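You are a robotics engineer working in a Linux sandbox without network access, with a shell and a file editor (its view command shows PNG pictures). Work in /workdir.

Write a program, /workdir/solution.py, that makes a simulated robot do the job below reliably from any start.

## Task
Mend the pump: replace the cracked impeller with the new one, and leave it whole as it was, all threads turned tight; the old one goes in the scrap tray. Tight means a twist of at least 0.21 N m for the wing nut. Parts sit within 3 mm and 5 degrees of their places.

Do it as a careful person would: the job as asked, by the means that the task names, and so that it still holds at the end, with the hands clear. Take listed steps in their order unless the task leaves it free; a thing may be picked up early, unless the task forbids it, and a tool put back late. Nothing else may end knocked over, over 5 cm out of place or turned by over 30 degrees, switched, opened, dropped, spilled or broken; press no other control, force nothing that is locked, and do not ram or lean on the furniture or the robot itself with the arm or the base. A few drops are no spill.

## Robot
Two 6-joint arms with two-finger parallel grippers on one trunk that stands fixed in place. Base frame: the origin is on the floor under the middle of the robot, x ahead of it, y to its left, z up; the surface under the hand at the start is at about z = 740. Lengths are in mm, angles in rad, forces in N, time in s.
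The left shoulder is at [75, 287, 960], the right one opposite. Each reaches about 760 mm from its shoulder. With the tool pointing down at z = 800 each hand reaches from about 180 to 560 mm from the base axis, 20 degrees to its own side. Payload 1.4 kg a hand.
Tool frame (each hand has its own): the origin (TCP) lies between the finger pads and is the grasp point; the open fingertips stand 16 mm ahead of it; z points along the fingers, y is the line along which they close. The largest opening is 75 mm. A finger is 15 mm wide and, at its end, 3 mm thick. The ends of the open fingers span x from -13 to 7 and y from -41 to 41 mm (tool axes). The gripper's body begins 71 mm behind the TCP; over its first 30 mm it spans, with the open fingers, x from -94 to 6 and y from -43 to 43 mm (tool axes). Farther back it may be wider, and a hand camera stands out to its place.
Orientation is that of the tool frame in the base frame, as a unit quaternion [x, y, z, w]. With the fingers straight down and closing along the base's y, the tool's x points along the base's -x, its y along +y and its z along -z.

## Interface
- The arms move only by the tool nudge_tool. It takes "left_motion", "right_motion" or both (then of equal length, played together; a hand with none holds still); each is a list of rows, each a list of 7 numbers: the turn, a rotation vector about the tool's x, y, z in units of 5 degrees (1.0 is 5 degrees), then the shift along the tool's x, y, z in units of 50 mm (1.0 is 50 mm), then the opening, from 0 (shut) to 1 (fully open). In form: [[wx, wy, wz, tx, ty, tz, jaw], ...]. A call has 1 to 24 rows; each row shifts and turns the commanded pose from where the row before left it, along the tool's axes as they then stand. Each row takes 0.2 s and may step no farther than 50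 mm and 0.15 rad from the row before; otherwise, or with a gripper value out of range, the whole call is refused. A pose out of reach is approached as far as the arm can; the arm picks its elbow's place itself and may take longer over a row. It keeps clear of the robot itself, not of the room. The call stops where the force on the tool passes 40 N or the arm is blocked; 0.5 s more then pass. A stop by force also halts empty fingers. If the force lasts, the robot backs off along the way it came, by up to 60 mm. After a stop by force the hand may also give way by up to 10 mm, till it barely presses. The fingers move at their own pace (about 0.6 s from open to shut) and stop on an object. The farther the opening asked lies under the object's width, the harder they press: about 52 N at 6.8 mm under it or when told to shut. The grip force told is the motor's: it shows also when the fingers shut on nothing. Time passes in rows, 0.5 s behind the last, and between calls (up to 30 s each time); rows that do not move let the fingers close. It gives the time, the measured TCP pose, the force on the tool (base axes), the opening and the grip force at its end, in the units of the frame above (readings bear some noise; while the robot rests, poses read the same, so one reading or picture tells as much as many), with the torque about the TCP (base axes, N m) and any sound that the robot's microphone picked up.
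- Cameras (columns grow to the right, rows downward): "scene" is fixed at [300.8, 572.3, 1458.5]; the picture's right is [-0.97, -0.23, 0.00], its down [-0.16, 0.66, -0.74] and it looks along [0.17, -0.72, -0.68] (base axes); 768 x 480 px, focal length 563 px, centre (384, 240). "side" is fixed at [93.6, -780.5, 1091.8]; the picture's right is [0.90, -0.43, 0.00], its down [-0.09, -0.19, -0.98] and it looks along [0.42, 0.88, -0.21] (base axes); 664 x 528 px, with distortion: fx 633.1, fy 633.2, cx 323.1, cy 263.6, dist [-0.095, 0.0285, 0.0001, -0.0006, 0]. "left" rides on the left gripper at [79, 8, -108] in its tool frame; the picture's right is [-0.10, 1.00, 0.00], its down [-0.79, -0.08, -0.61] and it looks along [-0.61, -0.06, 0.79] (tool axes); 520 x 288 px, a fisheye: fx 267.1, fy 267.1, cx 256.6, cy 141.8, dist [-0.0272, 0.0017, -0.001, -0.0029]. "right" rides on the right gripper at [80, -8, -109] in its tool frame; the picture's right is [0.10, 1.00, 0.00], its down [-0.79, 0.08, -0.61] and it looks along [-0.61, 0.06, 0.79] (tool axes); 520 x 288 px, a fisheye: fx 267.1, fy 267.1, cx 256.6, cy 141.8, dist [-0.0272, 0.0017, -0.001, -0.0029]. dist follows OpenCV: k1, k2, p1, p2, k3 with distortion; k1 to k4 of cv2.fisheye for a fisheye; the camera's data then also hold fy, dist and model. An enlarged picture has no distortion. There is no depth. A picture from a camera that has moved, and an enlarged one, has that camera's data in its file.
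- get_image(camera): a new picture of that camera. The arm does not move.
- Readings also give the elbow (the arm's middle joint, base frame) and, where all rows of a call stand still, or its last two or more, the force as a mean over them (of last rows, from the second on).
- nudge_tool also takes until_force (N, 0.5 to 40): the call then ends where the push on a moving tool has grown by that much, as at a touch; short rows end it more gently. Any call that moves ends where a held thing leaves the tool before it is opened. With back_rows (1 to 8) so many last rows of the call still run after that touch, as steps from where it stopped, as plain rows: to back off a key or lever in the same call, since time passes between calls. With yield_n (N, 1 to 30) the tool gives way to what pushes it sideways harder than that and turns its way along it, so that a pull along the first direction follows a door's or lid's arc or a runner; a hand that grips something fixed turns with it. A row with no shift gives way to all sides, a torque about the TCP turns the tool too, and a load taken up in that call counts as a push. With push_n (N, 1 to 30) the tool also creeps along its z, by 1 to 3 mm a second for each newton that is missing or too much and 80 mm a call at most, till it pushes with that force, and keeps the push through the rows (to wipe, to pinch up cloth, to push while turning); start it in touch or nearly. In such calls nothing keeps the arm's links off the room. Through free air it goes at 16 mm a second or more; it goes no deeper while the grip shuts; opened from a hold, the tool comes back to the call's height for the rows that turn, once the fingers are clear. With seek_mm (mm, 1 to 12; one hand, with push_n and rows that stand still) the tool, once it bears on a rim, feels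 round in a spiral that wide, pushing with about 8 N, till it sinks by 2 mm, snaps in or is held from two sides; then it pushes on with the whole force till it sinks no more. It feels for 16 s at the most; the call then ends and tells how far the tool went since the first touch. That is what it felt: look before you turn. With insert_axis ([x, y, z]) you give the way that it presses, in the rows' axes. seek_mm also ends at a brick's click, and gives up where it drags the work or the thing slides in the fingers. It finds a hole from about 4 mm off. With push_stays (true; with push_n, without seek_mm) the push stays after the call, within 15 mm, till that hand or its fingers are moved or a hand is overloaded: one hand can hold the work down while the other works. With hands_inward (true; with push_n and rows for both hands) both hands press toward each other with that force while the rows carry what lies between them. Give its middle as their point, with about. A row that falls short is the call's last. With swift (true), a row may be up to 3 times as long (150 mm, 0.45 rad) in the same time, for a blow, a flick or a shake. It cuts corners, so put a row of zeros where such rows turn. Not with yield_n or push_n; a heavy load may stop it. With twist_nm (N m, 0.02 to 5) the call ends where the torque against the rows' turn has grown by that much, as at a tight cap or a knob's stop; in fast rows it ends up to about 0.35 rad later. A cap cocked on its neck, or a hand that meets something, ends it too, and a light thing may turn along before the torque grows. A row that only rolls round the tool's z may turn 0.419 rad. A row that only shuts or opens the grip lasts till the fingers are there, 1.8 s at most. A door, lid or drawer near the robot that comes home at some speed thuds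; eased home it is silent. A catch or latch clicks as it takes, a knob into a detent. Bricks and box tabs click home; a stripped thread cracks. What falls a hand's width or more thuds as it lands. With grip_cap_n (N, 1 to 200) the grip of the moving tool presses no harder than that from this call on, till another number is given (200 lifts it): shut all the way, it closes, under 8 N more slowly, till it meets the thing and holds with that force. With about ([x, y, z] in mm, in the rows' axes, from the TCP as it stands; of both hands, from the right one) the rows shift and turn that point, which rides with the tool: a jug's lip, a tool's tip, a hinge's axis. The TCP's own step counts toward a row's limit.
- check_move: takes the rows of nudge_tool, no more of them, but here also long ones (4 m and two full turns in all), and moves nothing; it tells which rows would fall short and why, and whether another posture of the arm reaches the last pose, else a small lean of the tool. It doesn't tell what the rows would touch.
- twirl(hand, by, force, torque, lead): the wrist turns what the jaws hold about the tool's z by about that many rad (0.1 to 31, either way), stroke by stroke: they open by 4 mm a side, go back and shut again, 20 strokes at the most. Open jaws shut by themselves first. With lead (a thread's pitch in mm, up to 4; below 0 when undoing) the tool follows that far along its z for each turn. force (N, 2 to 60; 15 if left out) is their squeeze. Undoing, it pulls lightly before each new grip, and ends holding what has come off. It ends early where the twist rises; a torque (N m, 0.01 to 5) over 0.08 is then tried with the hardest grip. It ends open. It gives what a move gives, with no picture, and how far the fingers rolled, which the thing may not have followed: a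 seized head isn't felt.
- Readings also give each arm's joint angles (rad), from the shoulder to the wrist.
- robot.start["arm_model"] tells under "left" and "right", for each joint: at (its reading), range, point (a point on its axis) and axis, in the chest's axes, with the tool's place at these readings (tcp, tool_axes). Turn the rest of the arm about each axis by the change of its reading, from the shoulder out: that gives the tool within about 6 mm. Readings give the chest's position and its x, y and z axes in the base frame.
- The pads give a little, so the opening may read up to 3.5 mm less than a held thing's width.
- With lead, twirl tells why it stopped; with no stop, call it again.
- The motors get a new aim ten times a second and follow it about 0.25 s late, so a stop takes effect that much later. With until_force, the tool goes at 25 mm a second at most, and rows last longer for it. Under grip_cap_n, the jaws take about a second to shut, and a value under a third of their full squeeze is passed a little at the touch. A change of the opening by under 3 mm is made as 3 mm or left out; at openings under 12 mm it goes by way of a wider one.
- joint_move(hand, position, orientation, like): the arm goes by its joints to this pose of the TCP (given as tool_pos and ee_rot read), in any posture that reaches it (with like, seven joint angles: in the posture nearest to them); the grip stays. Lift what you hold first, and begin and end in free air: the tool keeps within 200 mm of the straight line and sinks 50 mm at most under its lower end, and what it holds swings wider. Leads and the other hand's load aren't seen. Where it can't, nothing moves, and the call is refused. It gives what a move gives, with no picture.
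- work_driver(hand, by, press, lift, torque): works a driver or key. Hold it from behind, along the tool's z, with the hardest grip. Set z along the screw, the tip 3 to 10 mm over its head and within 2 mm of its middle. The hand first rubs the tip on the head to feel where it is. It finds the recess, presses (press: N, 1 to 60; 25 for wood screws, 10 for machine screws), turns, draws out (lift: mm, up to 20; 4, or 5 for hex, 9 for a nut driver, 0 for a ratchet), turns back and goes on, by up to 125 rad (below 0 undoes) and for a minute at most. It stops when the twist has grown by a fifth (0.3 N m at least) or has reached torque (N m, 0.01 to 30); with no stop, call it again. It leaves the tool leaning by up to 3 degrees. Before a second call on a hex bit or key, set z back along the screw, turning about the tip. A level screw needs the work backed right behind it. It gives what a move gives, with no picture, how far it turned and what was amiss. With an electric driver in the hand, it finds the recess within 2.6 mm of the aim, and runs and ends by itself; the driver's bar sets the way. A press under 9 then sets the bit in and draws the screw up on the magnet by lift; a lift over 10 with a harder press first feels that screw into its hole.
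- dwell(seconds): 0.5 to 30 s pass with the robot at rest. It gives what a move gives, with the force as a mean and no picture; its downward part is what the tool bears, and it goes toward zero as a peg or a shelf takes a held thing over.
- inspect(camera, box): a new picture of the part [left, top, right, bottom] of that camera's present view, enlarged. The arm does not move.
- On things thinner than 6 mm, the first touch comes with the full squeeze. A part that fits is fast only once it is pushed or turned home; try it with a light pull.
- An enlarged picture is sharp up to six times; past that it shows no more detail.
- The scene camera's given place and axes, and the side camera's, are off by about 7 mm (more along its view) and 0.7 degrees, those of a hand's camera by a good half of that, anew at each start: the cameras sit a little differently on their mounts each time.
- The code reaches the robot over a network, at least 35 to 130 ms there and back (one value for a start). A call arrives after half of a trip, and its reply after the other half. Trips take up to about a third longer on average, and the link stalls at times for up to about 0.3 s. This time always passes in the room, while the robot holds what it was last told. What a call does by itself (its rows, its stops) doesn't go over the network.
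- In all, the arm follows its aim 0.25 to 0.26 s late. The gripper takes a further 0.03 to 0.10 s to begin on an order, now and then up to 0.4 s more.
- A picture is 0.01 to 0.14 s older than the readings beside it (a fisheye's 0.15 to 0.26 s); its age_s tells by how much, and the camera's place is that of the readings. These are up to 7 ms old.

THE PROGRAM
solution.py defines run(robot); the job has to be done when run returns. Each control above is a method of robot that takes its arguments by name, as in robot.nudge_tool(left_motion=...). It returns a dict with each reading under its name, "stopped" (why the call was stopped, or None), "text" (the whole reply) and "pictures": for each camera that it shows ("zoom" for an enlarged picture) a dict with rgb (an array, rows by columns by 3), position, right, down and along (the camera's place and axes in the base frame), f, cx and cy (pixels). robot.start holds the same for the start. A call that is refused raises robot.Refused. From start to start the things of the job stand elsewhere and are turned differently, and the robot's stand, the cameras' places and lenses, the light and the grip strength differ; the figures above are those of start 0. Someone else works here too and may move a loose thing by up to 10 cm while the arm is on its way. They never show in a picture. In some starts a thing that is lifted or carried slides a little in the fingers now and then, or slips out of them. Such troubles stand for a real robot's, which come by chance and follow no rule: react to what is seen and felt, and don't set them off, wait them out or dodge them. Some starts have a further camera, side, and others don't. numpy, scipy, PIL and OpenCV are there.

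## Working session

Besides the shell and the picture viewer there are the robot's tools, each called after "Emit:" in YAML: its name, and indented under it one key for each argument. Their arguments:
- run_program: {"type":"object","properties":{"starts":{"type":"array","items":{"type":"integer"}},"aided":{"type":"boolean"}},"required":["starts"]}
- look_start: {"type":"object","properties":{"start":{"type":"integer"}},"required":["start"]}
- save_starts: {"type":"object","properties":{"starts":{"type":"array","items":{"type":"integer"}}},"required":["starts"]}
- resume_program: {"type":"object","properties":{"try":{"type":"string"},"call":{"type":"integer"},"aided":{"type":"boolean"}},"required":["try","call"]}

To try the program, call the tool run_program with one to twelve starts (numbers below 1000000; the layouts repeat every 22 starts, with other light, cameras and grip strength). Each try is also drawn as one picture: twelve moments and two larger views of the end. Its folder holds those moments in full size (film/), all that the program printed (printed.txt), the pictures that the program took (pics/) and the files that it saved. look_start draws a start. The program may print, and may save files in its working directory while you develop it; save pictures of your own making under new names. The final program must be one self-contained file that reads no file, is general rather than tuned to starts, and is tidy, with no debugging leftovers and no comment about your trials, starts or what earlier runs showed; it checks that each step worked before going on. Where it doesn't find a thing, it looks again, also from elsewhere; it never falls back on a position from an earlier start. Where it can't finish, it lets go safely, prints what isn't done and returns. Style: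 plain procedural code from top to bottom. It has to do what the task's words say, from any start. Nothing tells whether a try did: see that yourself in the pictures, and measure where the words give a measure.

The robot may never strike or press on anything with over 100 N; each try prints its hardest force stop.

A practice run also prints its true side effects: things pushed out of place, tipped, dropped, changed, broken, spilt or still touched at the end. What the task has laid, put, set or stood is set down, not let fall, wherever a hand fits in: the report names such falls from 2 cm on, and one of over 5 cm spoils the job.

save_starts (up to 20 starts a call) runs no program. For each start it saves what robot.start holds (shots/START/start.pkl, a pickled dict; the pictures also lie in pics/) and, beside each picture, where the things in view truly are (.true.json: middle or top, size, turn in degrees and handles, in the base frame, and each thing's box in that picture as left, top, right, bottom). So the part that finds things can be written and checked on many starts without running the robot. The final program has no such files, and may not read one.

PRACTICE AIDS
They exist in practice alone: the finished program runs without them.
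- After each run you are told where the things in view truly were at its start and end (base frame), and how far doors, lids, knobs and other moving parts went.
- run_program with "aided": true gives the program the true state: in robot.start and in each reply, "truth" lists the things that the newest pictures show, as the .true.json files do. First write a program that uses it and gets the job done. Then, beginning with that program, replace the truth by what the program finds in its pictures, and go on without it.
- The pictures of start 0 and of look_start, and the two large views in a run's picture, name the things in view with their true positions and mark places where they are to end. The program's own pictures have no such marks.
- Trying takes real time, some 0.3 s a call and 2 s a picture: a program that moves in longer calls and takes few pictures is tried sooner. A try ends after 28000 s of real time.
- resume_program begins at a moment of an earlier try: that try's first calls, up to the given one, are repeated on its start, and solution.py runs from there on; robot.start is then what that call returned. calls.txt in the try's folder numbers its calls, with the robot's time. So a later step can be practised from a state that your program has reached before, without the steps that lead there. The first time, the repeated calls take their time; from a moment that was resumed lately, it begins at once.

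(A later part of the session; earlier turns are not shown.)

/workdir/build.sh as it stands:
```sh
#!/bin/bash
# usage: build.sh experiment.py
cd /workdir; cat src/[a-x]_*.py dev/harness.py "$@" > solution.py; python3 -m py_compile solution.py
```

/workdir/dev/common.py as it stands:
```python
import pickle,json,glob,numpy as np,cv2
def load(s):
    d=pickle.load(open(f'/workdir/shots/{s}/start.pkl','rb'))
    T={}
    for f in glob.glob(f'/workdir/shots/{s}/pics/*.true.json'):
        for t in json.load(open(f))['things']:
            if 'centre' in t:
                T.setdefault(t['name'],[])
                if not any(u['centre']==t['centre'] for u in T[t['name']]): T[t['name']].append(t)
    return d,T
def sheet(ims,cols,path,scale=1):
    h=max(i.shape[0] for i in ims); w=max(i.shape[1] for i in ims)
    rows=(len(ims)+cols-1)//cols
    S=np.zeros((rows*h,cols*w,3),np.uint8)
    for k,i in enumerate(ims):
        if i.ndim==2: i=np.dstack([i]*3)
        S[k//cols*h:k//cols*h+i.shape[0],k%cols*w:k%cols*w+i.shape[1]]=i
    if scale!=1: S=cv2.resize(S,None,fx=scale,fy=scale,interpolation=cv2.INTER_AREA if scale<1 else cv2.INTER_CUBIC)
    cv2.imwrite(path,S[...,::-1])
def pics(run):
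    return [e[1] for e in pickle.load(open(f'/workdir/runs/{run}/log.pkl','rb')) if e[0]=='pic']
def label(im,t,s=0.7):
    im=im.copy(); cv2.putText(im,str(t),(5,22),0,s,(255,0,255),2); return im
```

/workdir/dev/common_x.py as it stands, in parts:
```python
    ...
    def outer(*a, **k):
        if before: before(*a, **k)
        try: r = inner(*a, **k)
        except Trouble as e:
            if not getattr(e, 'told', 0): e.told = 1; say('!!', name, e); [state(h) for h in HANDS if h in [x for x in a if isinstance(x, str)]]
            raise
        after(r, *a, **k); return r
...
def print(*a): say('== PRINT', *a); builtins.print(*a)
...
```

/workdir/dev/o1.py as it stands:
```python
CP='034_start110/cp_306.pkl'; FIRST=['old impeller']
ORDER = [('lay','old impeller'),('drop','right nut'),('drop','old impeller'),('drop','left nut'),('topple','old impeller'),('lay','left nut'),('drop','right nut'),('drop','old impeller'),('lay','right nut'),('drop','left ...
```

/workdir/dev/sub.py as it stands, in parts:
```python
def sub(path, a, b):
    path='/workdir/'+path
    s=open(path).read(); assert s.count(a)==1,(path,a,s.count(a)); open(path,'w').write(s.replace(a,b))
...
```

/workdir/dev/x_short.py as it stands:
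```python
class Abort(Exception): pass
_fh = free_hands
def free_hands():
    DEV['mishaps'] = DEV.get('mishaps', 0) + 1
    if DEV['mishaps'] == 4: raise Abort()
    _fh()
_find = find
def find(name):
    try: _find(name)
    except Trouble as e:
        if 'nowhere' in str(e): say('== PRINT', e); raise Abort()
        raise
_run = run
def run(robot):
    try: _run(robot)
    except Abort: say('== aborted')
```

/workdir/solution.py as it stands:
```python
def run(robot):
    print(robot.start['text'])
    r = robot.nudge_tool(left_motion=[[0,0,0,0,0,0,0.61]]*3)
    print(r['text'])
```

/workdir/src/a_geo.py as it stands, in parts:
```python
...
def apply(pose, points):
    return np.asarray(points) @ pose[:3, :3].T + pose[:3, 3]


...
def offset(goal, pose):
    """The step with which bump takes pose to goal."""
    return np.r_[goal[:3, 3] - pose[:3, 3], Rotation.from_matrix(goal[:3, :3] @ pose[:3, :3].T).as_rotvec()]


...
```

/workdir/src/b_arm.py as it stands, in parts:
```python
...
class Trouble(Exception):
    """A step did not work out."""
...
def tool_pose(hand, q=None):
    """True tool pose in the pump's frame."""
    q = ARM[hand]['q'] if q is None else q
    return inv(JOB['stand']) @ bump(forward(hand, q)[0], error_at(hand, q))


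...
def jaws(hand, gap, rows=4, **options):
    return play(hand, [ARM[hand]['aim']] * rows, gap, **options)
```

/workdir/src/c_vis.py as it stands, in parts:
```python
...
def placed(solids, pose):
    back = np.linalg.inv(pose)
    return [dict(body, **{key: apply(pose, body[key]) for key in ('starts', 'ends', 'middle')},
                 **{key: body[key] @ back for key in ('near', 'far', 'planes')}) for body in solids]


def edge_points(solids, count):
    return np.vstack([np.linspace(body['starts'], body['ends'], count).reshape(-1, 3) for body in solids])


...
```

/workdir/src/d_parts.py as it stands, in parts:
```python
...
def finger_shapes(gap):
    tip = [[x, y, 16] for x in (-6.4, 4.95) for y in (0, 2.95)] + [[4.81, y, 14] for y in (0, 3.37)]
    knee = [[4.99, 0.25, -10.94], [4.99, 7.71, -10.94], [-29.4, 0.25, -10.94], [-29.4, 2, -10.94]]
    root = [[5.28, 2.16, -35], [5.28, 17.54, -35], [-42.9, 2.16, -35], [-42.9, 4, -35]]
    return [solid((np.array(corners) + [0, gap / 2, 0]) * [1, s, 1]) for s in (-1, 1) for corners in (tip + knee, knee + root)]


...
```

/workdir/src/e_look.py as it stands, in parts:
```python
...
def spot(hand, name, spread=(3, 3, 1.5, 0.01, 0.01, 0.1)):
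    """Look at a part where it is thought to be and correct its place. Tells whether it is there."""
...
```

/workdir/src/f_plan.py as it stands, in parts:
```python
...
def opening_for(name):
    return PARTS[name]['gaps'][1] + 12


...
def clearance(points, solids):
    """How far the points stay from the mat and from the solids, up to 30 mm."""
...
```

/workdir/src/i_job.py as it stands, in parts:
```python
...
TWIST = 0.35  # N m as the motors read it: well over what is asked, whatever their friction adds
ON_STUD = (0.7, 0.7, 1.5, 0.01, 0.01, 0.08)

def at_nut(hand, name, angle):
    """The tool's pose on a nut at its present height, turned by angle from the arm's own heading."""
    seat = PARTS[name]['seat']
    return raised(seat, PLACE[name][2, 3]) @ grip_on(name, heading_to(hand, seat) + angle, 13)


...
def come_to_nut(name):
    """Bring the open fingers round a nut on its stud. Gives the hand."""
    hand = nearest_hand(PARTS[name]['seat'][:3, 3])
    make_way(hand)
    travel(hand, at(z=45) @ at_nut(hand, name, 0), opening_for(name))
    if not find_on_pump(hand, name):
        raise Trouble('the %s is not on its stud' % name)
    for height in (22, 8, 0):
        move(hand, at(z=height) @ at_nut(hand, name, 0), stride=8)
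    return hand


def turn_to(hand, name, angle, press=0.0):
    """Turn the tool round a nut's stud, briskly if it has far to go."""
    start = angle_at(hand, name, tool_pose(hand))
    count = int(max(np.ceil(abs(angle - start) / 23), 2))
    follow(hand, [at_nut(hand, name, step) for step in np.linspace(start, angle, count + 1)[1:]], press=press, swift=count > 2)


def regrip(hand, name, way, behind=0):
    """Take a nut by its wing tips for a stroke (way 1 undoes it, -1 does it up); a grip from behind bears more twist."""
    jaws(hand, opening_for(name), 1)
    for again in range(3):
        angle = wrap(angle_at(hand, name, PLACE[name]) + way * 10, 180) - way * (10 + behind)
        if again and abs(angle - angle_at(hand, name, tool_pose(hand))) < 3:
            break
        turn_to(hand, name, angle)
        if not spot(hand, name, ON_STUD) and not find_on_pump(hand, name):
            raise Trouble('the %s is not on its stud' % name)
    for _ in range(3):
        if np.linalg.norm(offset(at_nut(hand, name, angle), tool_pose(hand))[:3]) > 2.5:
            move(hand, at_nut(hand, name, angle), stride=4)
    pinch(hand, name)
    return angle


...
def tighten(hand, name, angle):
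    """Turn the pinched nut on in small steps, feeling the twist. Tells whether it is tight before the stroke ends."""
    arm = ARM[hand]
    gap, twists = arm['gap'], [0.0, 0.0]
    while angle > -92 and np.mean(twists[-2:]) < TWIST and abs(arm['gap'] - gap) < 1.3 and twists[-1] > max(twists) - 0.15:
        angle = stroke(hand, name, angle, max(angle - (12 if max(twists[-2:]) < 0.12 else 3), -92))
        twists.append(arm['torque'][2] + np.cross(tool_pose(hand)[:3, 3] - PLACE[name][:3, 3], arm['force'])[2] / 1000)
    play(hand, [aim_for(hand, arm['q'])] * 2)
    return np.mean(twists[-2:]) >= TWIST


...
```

```bash
cd /workdir; grep -h -B2 'slipped out' runs/0[23]*/log.txt | grep nudge | cut -c1-260; echo; for r in runs/03[47]_*; do echo -n "$r "; grep -h 'stroke' $r/log.txt | grep -o 'F \[[^]]*\]' | tr -d '[]F' | awk '{n=sqrt($1*$1+$2*$2); if(n>m)m=n; if(n>12)c++} END{print m, c+0}'; done
```

```text
#314|685s    nudge_tool right 14  t 429.9 [488.7, -187.4, 916.9] F [-1.0, -0.4, -0.8] T [0.04, -0.11, -0.04] gap 0.0 39.7 ['stopped in row 6 (right hand): the held thing left the tool; the commanded pose is now the measured one']
#279|606s    nudge_tool right 6  t 357.7 [318.2, -320.0, 833.1] F [0.2, 0.2, 2.3] T [-0.04, 0.07, -0.03] gap 0.0 44.6 ['heard: thud', 'stopped in row 3 (right hand): the held thing left the tool; the commanded pose is now the measured one']
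#407|882s    nudge_tool left 19  t 530.5 [458.9, 269.6, 848.8] F [1.0, -0.9, -2.3] T [0.05, -0.02, 0.05] gap 0.0 35.1 ['stopped in row 5 (left hand): the held thing left the tool; the commanded pose is now the measured one']
#352|644s    nudge_tool right 5 {'grip_cap_n': 6} t 445.9 [448.6, -101.7, 907.3] F [1.2, 0.5, -0.3] T [0.01, -0.01, -0.01] gap 0.0 3.5 ['stopped in row 3 (right hand): the held thing left the tool; the commanded pose is now the measured one']
#412|782s    nudge_tool right 17  t 529.1 [369.1, -277.7, 850.3] F [0.1, 0.1, 1.1] T [0.02, -0.02, -0.02] gap 0.0 41.3 ['stopped in row 5 (right hand): the held thing left the tool; the commanded pose is now the measured one']
#495|1216s    nudge_tool right 19  t 725.9 [370.3, -281.5, 874.0] F [2.4, 0.1, -2.4] T [-0.01, -0.05, -0.04] gap 0.0 38.7 ['stopped in row 5 (right hand): the held thing left the tool; the commanded pose is now the measured one']
#322|697s    nudge_tool right 4  t 427.0 [414.7, 75.2, 979.3] F [0.3, -0.9, 1.4] T [-0.05, 0.07, 0.03] gap 0.0 40.5 ['stopped in row 4 (right hand): the held thing left the tool; the commanded pose is now the measured one']

runs/034_start102 10.7703 0
runs/034_start104 7.2111 0
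runs/034_start105 7.28011 0
runs/034_start106 8.06226 0
runs/034_start107 8.48528 0
runs/034_start108 9.43398 0
runs/034_start109 7.61577 0
runs/034_start110 12.0416 1
runs/034_start111 6.40312 0
runs/034_start112 7.81025 0
runs/034_start113 6.40312 0
runs/034_start114 6.32456 0
runs/037_start108 8.06226 0
runs/037_start122 10 0
runs/037_start123 7.07107 0
runs/037_start124 16.6433 2
runs/037_start125 9.43398 0
runs/037_start126 7.07107 0
runs/037_start127 8.06226 0
runs/037_start128 8.60233 0
runs/037_start129 8.60233 0
runs/037_start131 8.94427 0
runs/037_start132 13.6015 2
runs/037_start134 7.28011 0
```

```bash
cd /workdir; cat dev/sub.py; cat > dev/ed13.py <<'E'
from sub import *
sub('i_job', '''ON_STUD = (0.7,''', '''SWING_GAP = 52  # an opening at which the turning fingers clear both the wings and the cover's boss
ON_STUD = (0.7,''')
sub('i_job', '''at_nut(hand, name, 0), opening_for(name))
    if not find_on_pump''', '''at_nut(hand, name, 0), SWING_GAP)
    if not find_on_pump''')
sub('i_job', '''abs(angle - start) / 23), 2))''', '''abs(angle - start) / 16), 2))''')
sub('i_job', '''    jaws(hand, opening_for(name), 1)
    for again in range(3):''', '''    jaws(hand, SWING_GAP, 1)
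    for again in range(3):''')
sub('i_job', '''        turn_to(hand, name, angle)
        if not spot(''', '''        turn_to(hand, name, angle)
        if np.linalg.norm(offset(at_nut(hand, name, angle), tool_pose(hand))[:2]) > 12:
            raise Trouble('a finger is caught on the %s' % name)
        if not spot(''')
sub('i_job', '''    jaws(hand, opening_for(name), 1)
    turn_to(hand, name, 0)''', '''    jaws(hand, SWING_GAP, 1)
    turn_to(hand, name, 0)''')
sub('i_job', '''        arm = ARM[hand]
        if arm['holds'] and not over_seat''', '''        arm = ARM[hand]
        arm['trim'] = np.zeros(6)
        if arm['holds'] and not over_seat''')
E
cd dev; python3 ed13.py; diff ../bak/src_037/i_job.py ../src/i_job.py
```

```text
def sub(path, a, b):
    path='/workdir/'+path
    s=open(path).read(); assert s.count(a)==1,(path,a,s.count(a)); open(path,'w').write(s.replace(a,b))
def subdef(path, name, text):
    import re
    path='/workdir/'+path
    s=open(path).read(); m=re.search(r'^def '+name+r'\(.*?(?=^\S|\Z)',s,re.S|re.M); assert m,(path,name)
    tail=s[m.end():]; open(path,'w').write(s[:m.start()]+text.strip('\n')+('\n\n\n' if tail else '\n')+tail if text else s[:m.start()]+tail)
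Traceback (most recent call last):
  File "/workdir/dev/ed13.py", line 2, in <module>
    sub('i_job', '''ON_STUD = (0.7,''', '''SWING_GAP = 52  # an opening at which the turning fingers clear both the wings and the cover's boss
    ~~~^^^^^^^^^^^^^^^^^^^^^^^^^^^^^^^^^^^^^^^^^^^^^^^^^^^^^^^^^^^^^^^^^^^^^^^^^^^^^^^^^^^^^^^^^^^^^^^^^^^^^^^^^^^^^^^^^^^^^^^^^^^^^^^^^^^^^^^
    ON_STUD = (0.7,''')
    ^^^^^^^^^^^^^^^^^^^
  File "/workdir/dev/sub.py", line 3, in sub
    s=open(path).read(); assert s.count(a)==1,(path,a,s.count(a)); open(path,'w').write(s.replace(a,b))
      ~~~~^^^^^^
FileNotFoundError: [Errno 2] No such file or directory: '/workdir/i_job'
```

```bash
cd /workdir/dev; sed -i "s#sub('i_job'#sub('src/i_job.py'#" ed13.py; python3 ed13.py; diff ../bak/src_037/i_job.py ../src/i_job.py; cat mock.py | head -70
```

```text
78a79
> SWING_GAP = 52  # an opening at which the turning fingers clear both the wings and the cover's boss
96c97
<     travel(hand, at(z=45) @ at_nut(hand, name, 0), opening_for(name))
---
>     travel(hand, at(z=45) @ at_nut(hand, name, 0), SWING_GAP)
107c108
<     count = int(max(np.ceil(abs(angle - start) / 23), 2))
---
>     count = int(max(np.ceil(abs(angle - start) / 16), 2))
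113c114
<     jaws(hand, opening_for(name), 1)
---
>     jaws(hand, SWING_GAP, 1)
118a120,121
>         if np.linalg.norm(offset(at_nut(hand, name, angle), tool_pose(hand))[:2]) > 12:
>             raise Trouble('a finger is caught on the %s' % name)
177c180
<     jaws(hand, opening_for(name), 1)
---
>     jaws(hand, SWING_GAP, 1)
242a246
>         arm['trim'] = np.zeros(6)
import sys, os, glob, types
sys.path.insert(0, '/workdir/dev')
from common import load
for f in sorted(glob.glob('/workdir/src/[a-x]_*.py')): exec(compile(open(f).read(), f, 'exec'))
exec(open('/workdir/dev/harness.py').read())
W = {}
class Mock:
    class Refused(Exception): pass
    def __init__(s, d): s.start = d; s.r = dict(d); s.aim = {}; s.t = 0; s.minroom = 9
    def nudge_tool(s, **k):
        h = [h for h in HANDS if h + '_motion' in k][0]; a = ARM[h]; rows = k[h + '_motion']; assert 1 <= len(rows) <= 24
        aim = s.aim.get(h, forward(h, a['q'])[0]); q = a['q']
        for r in rows:
            lim = 3 if k.get('swift') else 1
            assert np.linalg.norm(r[3:6]) <= lim and np.radians(5 * np.linalg.norm(r[:3])) <= .15 * lim
            aim = aim @ frame(turn(np.radians(5 * np.array(r[:3]))), 50 * np.array(r[3:6])); q2 = inverse(h, aim, q)
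            if q2 is None: say('!!! IK fail'); W['bad'] = W.get('bad', 0) + 1
            else: q = q2
            s.minroom = min(s.minroom, room(h, q))
        s.aim[h] = aim; s.t += .2 * len(rows) + .6; T = forward(h, q)[0]
        if a['holds']:
            n = a['holds']; P = inv(JOB['stand']) @ T @ a['grasp']; floor = MAT; top = 2000
            if np.hypot(*(P[:2, 3] - PARTS[n]['seat'][:2, 3])) < 25: floor = PARTS[n]['seat'][2, 3] + PARTS[n]['rests_at']; T[:2, 3] -= (P[:2, 3] - PARTS[n]['seat'][:2, 3]) * (P[2, 3] < PARTS[n]['meets'])
            T[2, 3] += max(floor - P[2, 3], 0); q = inverse(h, T, q)
        gap = rows[-1][6] * 75; tool = inv(JOB['stand']) @ T; tz = 0
        if gap == 0:
            n = a['holds'] or min(PLACE, key=lambda n: np.linalg.norm(PLACE[n][:3, 3] + [0, 0, PARTS[n].get('grip_at', 900)] - tool[:3, 3])); gap = 11 if 'imp' in n else 30.8
            if n in NUTS and n in PLACE and W.get('up'): tz = max(0, 836 - PLACE[n][2, 3]) * 360 * .009
        s.r = dict(s.r, **{h + '_joint angles': np.insert(q, 2, 0), h + '_tool_pos': T[:3, 3], h + '_finger_gap': gap, h + '_wrist_torque': [0, 0, tz]}, time=s.t, stopped=None, text='')
        return s.r
def calibrate(hand):
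    move(hand, inv(JOB['stand']) @ at(330, SIDE[hand] * 250, 900) @ pointing(0, 0)); move(hand, at(z=70) @ tool_pose(hand))
def snap(hand, w=None): return {}
def look(*a): return {}
def bearings(*a): return True
def spot(hand, name, *a): return True
def examine(hand): return True
def find_on_pump(hand, name): return True
def find_pump(hand):
    lookout(hand, np.zeros(2))
    if 'bare' not in JOB: anchor(inv(JOB['stand']) @ W['pump'])
def comb(*a): pass
def scan(hand, place, names):
    lookout(hand, place); G = GRID
    for n in names: PLACE.setdefault(n, W[n])
    b = (abs(G[..., 0] + 12) < 148) & (abs(G[..., 1]) < 380) & ~((abs(G[..., 0]) < 72) & (abs(G[..., 1]) < 92)) & ~((G[..., 0] > 0) & (abs(G[..., 1]) < 90))
    for x, y, r in ((-95, 175, 8), (-95, 245, 8), (*W['new impeller'][:2, 3], 38), (*W['new impeller'][:2, 3] + [25, 0], 35)): b &= np.hypot(G[..., 0] - x, G[..., 1] - y) > r
    JOB['bare'] = b & ~((abs(G[..., 0] - 85) < 72) & (abs(G[..., 1] + 230) < 68))
_ctn = come_to_nut
def come_to_nut(name): W['last'] = dict(PLACE); return _ctn(name)
_du = do_up
def do_up(name): W['up'] = 1; return _du(name)
exec(open('/workdir/dev/common_x.py').read())
def checkpoint(n): pass
def keep(*a): pass
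STEPS = [(globals()[s.__name__ if s.__name__ != 'outer' else s], n, w) for s, n, w in STEPS]
os.makedirs('/tmp/mock', exist_ok=True); os.chdir('/tmp/mock')
for s in map(int, sys.argv[1:]):
    d, T = load(s); W.clear(); c = np.array(T['pump body'][0]['centre']) * [1, 1, 0]; W['pump'] = at(*c)
    t = T['new impeller'][0]; W['new impeller'] = at(*(np.array(t['centre']) - c)[:2], MAT, t['yaw'] + 90); W['tray'] = at(70, -230, MAT)
    DEV.update(n=0, out=open(f'log{s}.txt', 'w'), t0=time.time()); m = Mock(d); run(m); DEV['out'].close()
    L = open(f'log{s}.txt').read().split('\n')
    builtins.print(s, c[:2], 'calls', DEV['n'], 't', round(m.t), 'cpu', round(time.time() - DEV['t0']), 'room', round(m.minroom, 2), 'bad', W.get('bad'), [l.split(' ', 1)[1][:90] for l in L if '!!' in l][:3])
    builtins.print('    ', *[' '.join(l.split()[1:]).replace('(None,) ','').replace('752.','').split('] yaw')[0].split(' [-3')[0].split(' [ ')[0] if 0 else (' '.join(l.split('parking')[1].replace('(None,)','').split('752')[0].split()) if 'parking' in l else l.split('way')[1].split('[')[0].strip()+'/'+l.split()[-1]) for l in L if 'parking' in l or ' way ' in l], sep=' | ')
```

```bash
cd /workdir/dev; cat > /tmp/v.py <<'E'
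import sys; sys.path.insert(0,'/workdir/dev')
from kv import *
st=pickle.load(open('/workdir/runs/037_start127/cp_433.pkl','rb'))
ARM.update(st['ARM']);JOB.update(st['JOB'])
PLACE['left nut']=at(0,58,836,0)
cover=placed(COVER['solids'],at(z=SEAT))
for gap in (46,50,52,56):
    pts=edge_points(finger_shapes(gap),40); inner=[];outer=[]
    for a in range(-100,101,5):
        P=apply(at_nut('left','left nut',a),pts)
        low=P[P[:,2]<857.5]
        inner.append(np.hypot(low[:,0],low[:,1]-58).min()-16.1)
        outer.append(clearance(P,cover[1:2]))
    print(gap,min(inner),min(outer),P[:,2].min())
E
python3 /tmp/v.py; python3 mock.py 0 14 3
```

```text
46 6.900116868514754 12.464205603681535 841.167259589243
50 8.900107519075526 10.698926453821686 841.167259589243
52 9.900103383743243 9.781109000434299 841.167259589243
56 11.900095999216443 8.084479287690018 841.167259589243
0 [455. -50.] calls 477 t 855 cpu 10 room 0.14 bad None []
     | [-60. 135. | [ -90. -120. | cover right/15.0 | [ -90. -285. | old impeller right/15.0 | new impeller None None/None | new impeller left/15.0 | ('right',) [-135. 180. | new impeller right/15.0 | cover right/15.0 | left nut left/15.0 | right nut right/15.0
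14 [505. 100.] calls 458 t 815 cpu 9 room 0.05 bad None []
     | [-105. 75. | [-105. -60. | cover left/15.0 | [ -90. -165. | old impeller right/35.0 | new impeller left/15.0 | cover left/25.0 | left nut left/15.0 | right nut left/25.0
3 [ 405. -100.] calls 454 t 810 cpu 9 room 0.11 bad None []
     | [-105. 60. | [-105. -75. | cover right/15.0 | [ -90. -180. | old impeller right/15.0 | new impeller right/15.0 | cover right/15.0 | left nut left/15.0 | right nut right/15.0
```

```bash
cd /workdir; cp -r src bak/src_040; sed -i 's/== 4: raise Abort/== 8: raise Abort/' dev/x_short.py; ./build.sh dev/common_x.py dev/x_short.py; wc -l solution.py
```

```text
1771 solution.py
```

Emit:
run_program:
  starts: [130,133,135,136,137,138,139,140,141,142,146,168]
  aided: true

```text
start 130: the program ran to its end; ended at 1059 s after 745 calls; force stops 0; side effects: none; picture: runs/040_start130/film.png
truly, at the start (base frame, mm): new impeller middle [438.0, 171.0, 774.0], turned -41.0 degrees; pump cover middle [455.0, 0.0, 843.0], turned -90.0 degrees; wing nut middle [455.0, 58.0, 846.0], turned -90.0 degrees; wing nut middle [455.0, -58.0, 846.0], turned -90.0 degrees; scrap tray top [525.0, -230.0, 756.0], turned -90.0 degrees; pump body middle [455.0, 0.0, 801.0], turned -90.0 degrees; pump work board middle [455.0, 0.0, 750.0], turned -90.0 degrees; scrap tray middle [525.0, -230.0, 764.0], turned -90.0 degrees
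truly, at the end (base frame, mm): new impeller middle [456.0, 0.0, 824.0], turned -30.0 degrees; pump cover middle [455.0, 0.0, 843.0], turned -90.0 degrees; wing nut middle [455.0, 58.0, 846.0], turned -2.0 degrees; wing nut middle [455.0, -58.0, 847.0], turned -70.0 degrees; cracked impeller middle [527.0, -230.0, 778.0], turned -90.0 degrees; scrap tray top [525.0, -230.0, 756.0], turned -90.0 degrees; scrap tray middle [525.0, -230.0, 764.0], turned -90.0 degrees

start 133: the program ran to its end; ended at 1136 s after 766 calls; force stops 0; side effects: none; picture: runs/040_start133/film.png
truly, at the start (base frame, mm): new impeller middle [388.0, 210.0, 774.0], turned -165.0 degrees; pump cover middle [405.0, 50.0, 843.0], turned -90.0 degrees; wing nut middle [405.0, 108.0, 846.0], turned -90.0 degrees; wing nut middle [405.0, -8.0, 846.0], turned -90.0 degrees; scrap tray top [475.0, -180.0, 756.0], turned -90.0 degrees; pump body middle [405.0, 50.0, 801.0], turned -90.0 degrees; pump work board middle [405.0, 50.0, 750.0], turned -90.0 degrees; scrap tray middle [475.0, -180.0, 764.0], turned -90.0 degrees
truly, at the end (base frame, mm): new impeller middle [405.0, 50.0, 824.0], turned -150.0 degrees; pump cover middle [405.0, 50.0, 843.0], turned -90.0 degrees; wing nut middle [405.0, 108.0, 846.0], turned 17.0 degrees; wing nut middle [405.0, -8.0, 847.0], turned 125.0 degrees; cracked impeller middle [474.0, -180.0, 778.0], turned -90.0 degrees; scrap tray top [475.0, -180.0, 756.0], turned -90.0 degrees; scrap tray middle [475.0, -180.0, 764.0], turned -90.0 degrees; pump body middle [405.0, 50.0, 801.0], turned -90.0 degrees; pump work board middle [405.0, 50.0, 750.0], turned -90.0 degrees

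start 135: the program ran to its end; ended at 1072 s after 747 calls; force stops 0; side effects: none; picture: runs/040_start135/film.png
truly, at the start (base frame, mm): new impeller middle [359.0, 81.0, 774.0], turned 114.0 degrees; pump cover middle [405.0, -100.0, 843.0], turned -90.0 degrees; wing nut middle [405.0, -42.0, 846.0], turned -90.0 degrees; wing nut middle [405.0, -158.0, 846.0], turned -90.0 degrees; scrap tray top [475.0, -330.0, 756.0], turned -90.0 degrees; scrap tray middle [475.0, -330.0, 764.0], turned -90.0 degrees; pump body middle [405.0, -100.0, 801.0], turned -90.0 degrees; pump work board middle [405.0, -100.0, 750.0], turned -90.0 degrees; pump leaflet middle [692.0, -191.0, 873.0], turned -87.0 degrees
truly, at the end (base frame, mm): new impeller middle [405.0, -100.0, 824.0], turned 90.0 degrees; pump cover middle [405.0, -101.0, 843.0], turned -90.0 degrees; wing nut middle [405.0, -42.0, 846.0], turned 78.0 degrees; wing nut middle [405.0, -158.0, 847.0], turned 112.0 degrees; cracked impeller middle [476.0, -329.0, 778.0], turned -90.0 degrees; scrap tray top [475.0, -330.0, 756.0], turned -90.0 degrees; scrap tray middle [475.0, -330.0, 764.0], turned -90.0 degrees; pump body middle [405.0, -100.0, 801.0], turned -90.0 degrees; pump work board middle [405.0, -100.0, 750.0], turned -90.0 degrees

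start 136: the program ran to its end; ended at 1123 s after 765 calls; force stops 0; side effects: none; picture: runs/040_start136/film.png
truly, at the start (base frame, mm): new impeller middle [376.0, 54.0, 774.0], turned 112.0 degrees; pump cover middle [405.0, -100.0, 843.0], turned -90.0 degrees; wing nut middle [405.0, -42.0, 846.0], turned -90.0 degrees; wing nut middle [405.0, -158.0, 846.0], turned -90.0 degrees; scrap tray top [475.0, -330.0, 756.0], turned -90.0 degrees; pump body middle [405.0, -100.0, 801.0], turned -90.0 degrees; scrap tray middle [475.0, -330.0, 764.0], turned -90.0 degrees; pump work board middle [405.0, -100.0, 750.0], turned -90.0 degrees
truly, at the end (base frame, mm): new impeller middle [405.0, -100.0, 824.0], turned 90.0 degrees; pump cover middle [404.0, -100.0, 843.0], turned -90.0 degrees; wing nut middle [405.0, -42.0, 846.0], turned -107.0 degrees; wing nut middle [405.0, -158.0, 847.0], turned 108.0 degrees; cracked impeller middle [476.0, -330.0, 778.0], turned -90.0 degrees; scrap tray top [475.0, -330.0, 756.0], turned -90.0 degrees; scrap tray middle [475.0, -330.0, 764.0], turned -90.0 degrees; pump body middle [405.0, -100.0, 801.0], turned -90.0 degrees; pump work board middle [405.0, -100.0, 750.0], turned -90.0 degrees
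Mishap: the right nut is not where it was.

start 137: the program ran to its end; ended at 1080 s after 750 calls; force stops 0; side effects: none; picture: runs/040_start137/film.png
truly, at the start (base frame, mm): new impeller middle [385.0, 151.0, 774.0], turned 132.0 degrees; pump cover middle [405.0, -50.0, 843.0], turned -90.0 degrees; wing nut middle [405.0, 8.0, 846.0], turned -90.0 degrees; wing nut middle [405.0, -108.0, 846.0], turned -90.0 degrees; scrap tray top [475.0, -280.0, 756.0], turned -90.0 degrees; pump body middle [405.0, -50.0, 801.0], turned -90.0 degrees; pump work board middle [405.0, -50.0, 750.0], turned -90.0 degrees; scrap tray middle [475.0, -280.0, 764.0], turned -90.0 degrees; pump leaflet middle [703.0, -43.0, 873.0], turned -90.0 degrees
truly, at the end (base frame, mm): new impeller middle [405.0, -50.0, 824.0], turned 150.0 degrees; pump cover middle [405.0, -50.0, 843.0], turned -90.0 degrees; wing nut middle [405.0, 8.0, 846.0], turned -86.0 degrees; wing nut middle [405.0, -108.0, 847.0], turned -69.0 degrees; cracked impeller middle [479.0, -278.0, 778.0], turned -90.0 degrees; scrap tray top [475.0, -280.0, 756.0], turned -90.0 degrees; scrap tray middle [475.0, -280.0, 764.0], turned -90.0 degrees; pump body middle [405.0, -50.0, 801.0], turned -90.0 degrees; pump work board middle [405.0, -50.0, 750.0], turned -90.0 degrees

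start 138: the program ran to its end; ended at 719 s after 440 calls; force stops 0; side effects: none; picture: runs/040_start138/film.png
truly, at the start (base frame, mm): new impeller middle [416.0, 107.0, 774.0], turned 175.0 degrees; pump cover middle [405.0, -50.0, 843.0], turned -90.0 degrees; wing nut middle [405.0, 8.0, 846.0], turned -90.0 degrees; wing nut middle [405.0, -108.0, 846.0], turned -90.0 degrees; scrap tray top [475.0, -280.0, 756.0], turned -90.0 degrees; pump body middle [405.0, -50.0, 801.0], turned -90.0 degrees; pump work board middle [405.0, -50.0, 750.0], turned -90.0 degrees; scrap tray middle [475.0, -280.0, 764.0], turned -90.0 degrees
truly, at the end (base frame, mm): new impeller middle [416.0, 107.0, 774.0], turned 175.0 degrees; pump cover middle [405.0, -50.0, 843.0], turned -90.0 degrees; wing nut middle [314.0, 69.0, 762.0], turned 47.0 degrees; wing nut middle [318.0, -169.0, 762.0], turned -65.0 degrees; scrap tray top [475.0, -280.0, 756.0], turned -90.0 degrees; scrap tray middle [475.0, -280.0, 764.0], turned -90.0 degrees; pump body middle [405.0, -50.0, 801.0], turned -90.0 degrees; pump work board middle [405.0, -50.0, 750.0], turned -90.0 degrees
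Mishap: there is no free place for the cover.
there is no free place for the cover
Mishap: the pump is not where it was.
Mishap: the pump is not where it was.
Mishap: the pump is nowhere to be seen.
Mishap: the pump is not where it was.
Mishap: the pump is nowhere to be seen.
Stopped: too many mishaps with the cover. Not done: lift off the cover, put the old impeller in the tray, fit the new impeller, put the cover back, tighten the left nut, tighten the right nut.

start 139: the program ran to its end; ended at 815 s after 471 calls; force stops 0; side effects: none; picture: runs/040_start139/film.png
truly, at the start (base frame, mm): new impeller middle [447.0, 199.0, 774.0], turned -63.0 degrees; pump cover middle [405.0, -50.0, 843.0], turned -90.0 degrees; wing nut middle [405.0, 8.0, 846.0], turned -90.0 degrees; wing nut middle [405.0, -108.0, 846.0], turned -90.0 degrees; scrap tray top [475.0, -280.0, 756.0], turned -90.0 degrees; pump body middle [405.0, -50.0, 801.0], turned -90.0 degrees; pump work board middle [405.0, -50.0, 750.0], turned -90.0 degrees; scrap tray middle [475.0, -280.0, 764.0], turned -90.0 degrees
truly, at the end (base frame, mm): new impeller middle [447.0, 199.0, 774.0], turned -63.0 degrees; pump cover middle [396.0, -54.0, 859.0], turned -90.0 degrees; wing nut middle [287.0, -36.0, 762.0], turned -45.0 degrees; wing nut middle [319.0, -170.0, 762.0], turned -69.0 degrees; scrap tray top [475.0, -280.0, 756.0], turned -90.0 degrees; scrap tray middle [475.0, -280.0, 764.0], turned -90.0 degrees; pump body middle [405.0, -50.0, 801.0], turned -90.0 degrees; pump work board middle [405.0, -50.0, 750.0], turned -90.0 degrees
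Mishap: there is no free place for the cover.
there is no free place for the cover
Mishap: there is no free place for the cover.
there is no free place for the cover
Mishap: the pump is not where it was.
Mishap: the pump is not where it was.
Mishap: there is no free place for the cover.
there is no free place for the cover
Mishap: the pump is not where it was.
Stopped: too many mishaps with the cover. Not done: lift off the cover, put the old impeller in the tray, fit the new impeller, put the cover back, tighten the left nut, tighten the right nut.

start 140: the program ran to its end; ended at 1292 s after 872 calls; force stops 0; side effects: none; picture: runs/040_start140/film.png
truly, at the start (base frame, mm): new impeller middle [361.0, 237.0, 774.0], turned -141.0 degrees; pump cover middle [405.0, 50.0, 843.0], turned -90.0 degrees; wing nut middle [405.0, 108.0, 846.0], turned -90.0 degrees; wing nut middle [405.0, -8.0, 846.0], turned -90.0 degrees; scrap tray top [475.0, -180.0, 756.0], turned -90.0 degrees; pump body middle [405.0, 50.0, 801.0], turned -90.0 degrees; pump work board middle [405.0, 50.0, 750.0], turned -90.0 degrees; scrap tray middle [475.0, -180.0, 764.0], turned -90.0 degrees
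truly, at the end (base frame, mm): new impeller middle [405.0, 50.0, 824.0], turned -150.0 degrees; pump cover middle [405.0, 50.0, 843.0], turned -90.0 degrees; wing nut middle [405.0, 108.0, 846.0], turned -165.0 degrees; wing nut middle [405.0, -8.0, 847.0], turned 43.0 degrees; cracked impeller middle [472.0, -182.0, 778.0], turned -91.0 degrees; scrap tray top [475.0, -180.0, 756.0], turned -90.0 degrees; scrap tray middle [475.0, -180.0, 764.0], turned -90.0 degrees; pump body middle [405.0, 50.0, 801.0], turned -90.0 degrees; pump work board middle [405.0, 50.0, 750.0], turned -90.0 degrees
Mishap: the right nut is not tight on the cover.

start 141: the program ran to its end; ended at 1118 s after 773 calls; force stops 0; side effects: none; picture: runs/040_start141/film.png
truly, at the start (base frame, mm): new impeller middle [482.0, 141.0, 774.0], turned -108.0 degrees; pump cover middle [455.0, 0.0, 843.0], turned -90.0 degrees; wing nut middle [455.0, 58.0, 846.0], turned -90.0 degrees; wing nut middle [455.0, -58.0, 846.0], turned -90.0 degrees; scrap tray top [525.0, -230.0, 756.0], turned -90.0 degrees; pump body middle [455.0, 0.0, 801.0], turned -90.0 degrees; pump work board middle [455.0, 0.0, 750.0], turned -90.0 degrees; scrap tray middle [525.0, -230.0, 764.0], turned -90.0 degrees
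truly, at the end (base frame, mm): new impeller middle [455.0, 0.0, 824.0], turned -90.0 degrees; pump cover middle [455.0, 0.0, 843.0], turned -90.0 degrees; wing nut middle [455.0, 58.0, 846.0], turned 0.0 degrees; wing nut middle [455.0, -58.0, 847.0], turned 109.0 degrees; cracked impeller middle [527.0, -231.0, 778.0], turned -90.0 degrees; scrap tray top [525.0, -230.0, 756.0], turned -90.0 degrees; scrap tray middle [525.0, -230.0, 764.0], turned -90.0 degrees
Mishap: the cover slipped out of the fingers.

start 142: the program ran to its end; ended at 1091 s after 769 calls; force stops 0; side effects: none; picture: runs/040_start142/film.png
truly, at the start (base frame, mm): new impeller middle [376.0, 70.0, 774.0], turned 35.0 degrees; pump cover middle [405.0, -100.0, 843.0], turned -90.0 degrees; wing nut middle [405.0, -42.0, 846.0], turned -90.0 degrees; wing nut middle [405.0, -158.0, 846.0], turned -90.0 degrees; scrap tray top [475.0, -330.0, 756.0], turned -90.0 degrees; pump body middle [405.0, -100.0, 801.0], turned -90.0 degrees; scrap tray middle [475.0, -330.0, 764.0], turned -90.0 degrees; pump work board middle [405.0, -100.0, 750.0], turned -90.0 degrees; pump leaflet middle [705.0, -137.0, 873.0], turned -86.0 degrees
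truly, at the end (base frame, mm): new impeller middle [405.0, -100.0, 824.0], turned 30.0 degrees; pump cover middle [405.0, -100.0, 843.0], turned -90.0 degrees; wing nut middle [405.0, -42.0, 846.0], turned 80.0 degrees; wing nut middle [405.0, -158.0, 847.0], turned 109.0 degrees; cracked impeller middle [474.0, -329.0, 778.0], turned -90.0 degrees; scrap tray top [475.0, -330.0, 756.0], turned -90.0 degrees; scrap tray middle [475.0, -330.0, 764.0], turned -90.0 degrees; pump body middle [405.0, -100.0, 801.0], turned -90.0 degrees; pump work board middle [405.0, -100.0, 750.0], turned -90.0 degrees

start 146: the program ran to its end; ended at 798 s after 473 calls; force stops 0; side effects: none; picture: runs/040_start146/film.png
truly, at the start (base frame, mm): new impeller middle [491.0, 291.0, 774.0], turned -116.0 degrees; pump cover middle [505.0, 100.0, 843.0], turned -90.0 degrees; wing nut middle [505.0, 158.0, 846.0], turned -90.0 degrees; wing nut middle [505.0, 42.0, 846.0], turned -90.0 degrees; scrap tray top [575.0, -130.0, 756.0], turned -90.0 degrees; pump body middle [505.0, 100.0, 801.0], turned -90.0 degrees; pump work board middle [505.0, 100.0, 750.0], turned -90.0 degrees; scrap tray middle [575.0, -130.0, 764.0], turned -90.0 degrees
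truly, at the end (base frame, mm): new impeller middle [491.0, 291.0, 774.0], turned -116.0 degrees; pump cover middle [505.0, 100.0, 843.0], turned -91.0 degrees; wing nut middle [401.0, 187.0, 762.0], turned 69.0 degrees; wing nut middle [388.0, 54.0, 762.0], turned 52.0 degrees; scrap tray top [575.0, -130.0, 756.0], turned -90.0 degrees; pump body middle [505.0, 100.0, 801.0], turned -90.0 degrees; scrap tray middle [575.0, -130.0, 764.0], turned -90.0 degrees; pump work board middle [505.0, 100.0, 750.0], turned -90.0 degrees
Mishap: the cover slipped out of the fingers.
Mishap: the pump is not where it was.
Mishap: the pump is not where it was.
Mishap: the pump is not where it was.
Mishap: the pump is not where it was.
Mishap: the pump is not where it was.
Stopped: too many mishaps with the cover. Not done: lift off the cover, put the old impeller in the tray, fit the new impeller, put the cover back, tighten the left nut, tighten the right nut.

start 168: the program ran to its end; ended at 1248 s after 841 calls; force stops 0; side effects: none; picture: runs/040_start168/film.png
truly, at the start (base frame, mm): new impeller middle [491.0, 291.0, 774.0], turned -116.0 degrees; pump cover middle [505.0, 100.0, 843.0], turned -90.0 degrees; wing nut middle [505.0, 158.0, 846.0], turned -90.0 degrees; wing nut middle [505.0, 42.0, 846.0], turned -90.0 degrees; scrap tray top [575.0, -130.0, 756.0], turned -90.0 degrees; pump body middle [505.0, 100.0, 801.0], turned -90.0 degrees; pump work board middle [505.0, 100.0, 750.0], turned -90.0 degrees; scrap tray middle [575.0, -130.0, 764.0], turned -90.0 degrees
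truly, at the end (base frame, mm): new impeller middle [505.0, 100.0, 824.0], turned -150.0 degrees; pump cover middle [504.0, 99.0, 843.0], turned -90.0 degrees; wing nut middle [505.0, 158.0, 846.0], turned 18.0 degrees; wing nut middle [504.0, 42.0, 847.0], turned 55.0 degrees; cracked impeller middle [576.0, -129.0, 778.0], turned -90.0 degrees; scrap tray top [575.0, -130.0, 756.0], turned -90.0 degrees; scrap tray middle [575.0, -130.0, 764.0], turned -90.0 degrees; pump body middle [505.0, 100.0, 801.0], turned -90.0 degrees
Mishap: the old impeller does not come off.
```

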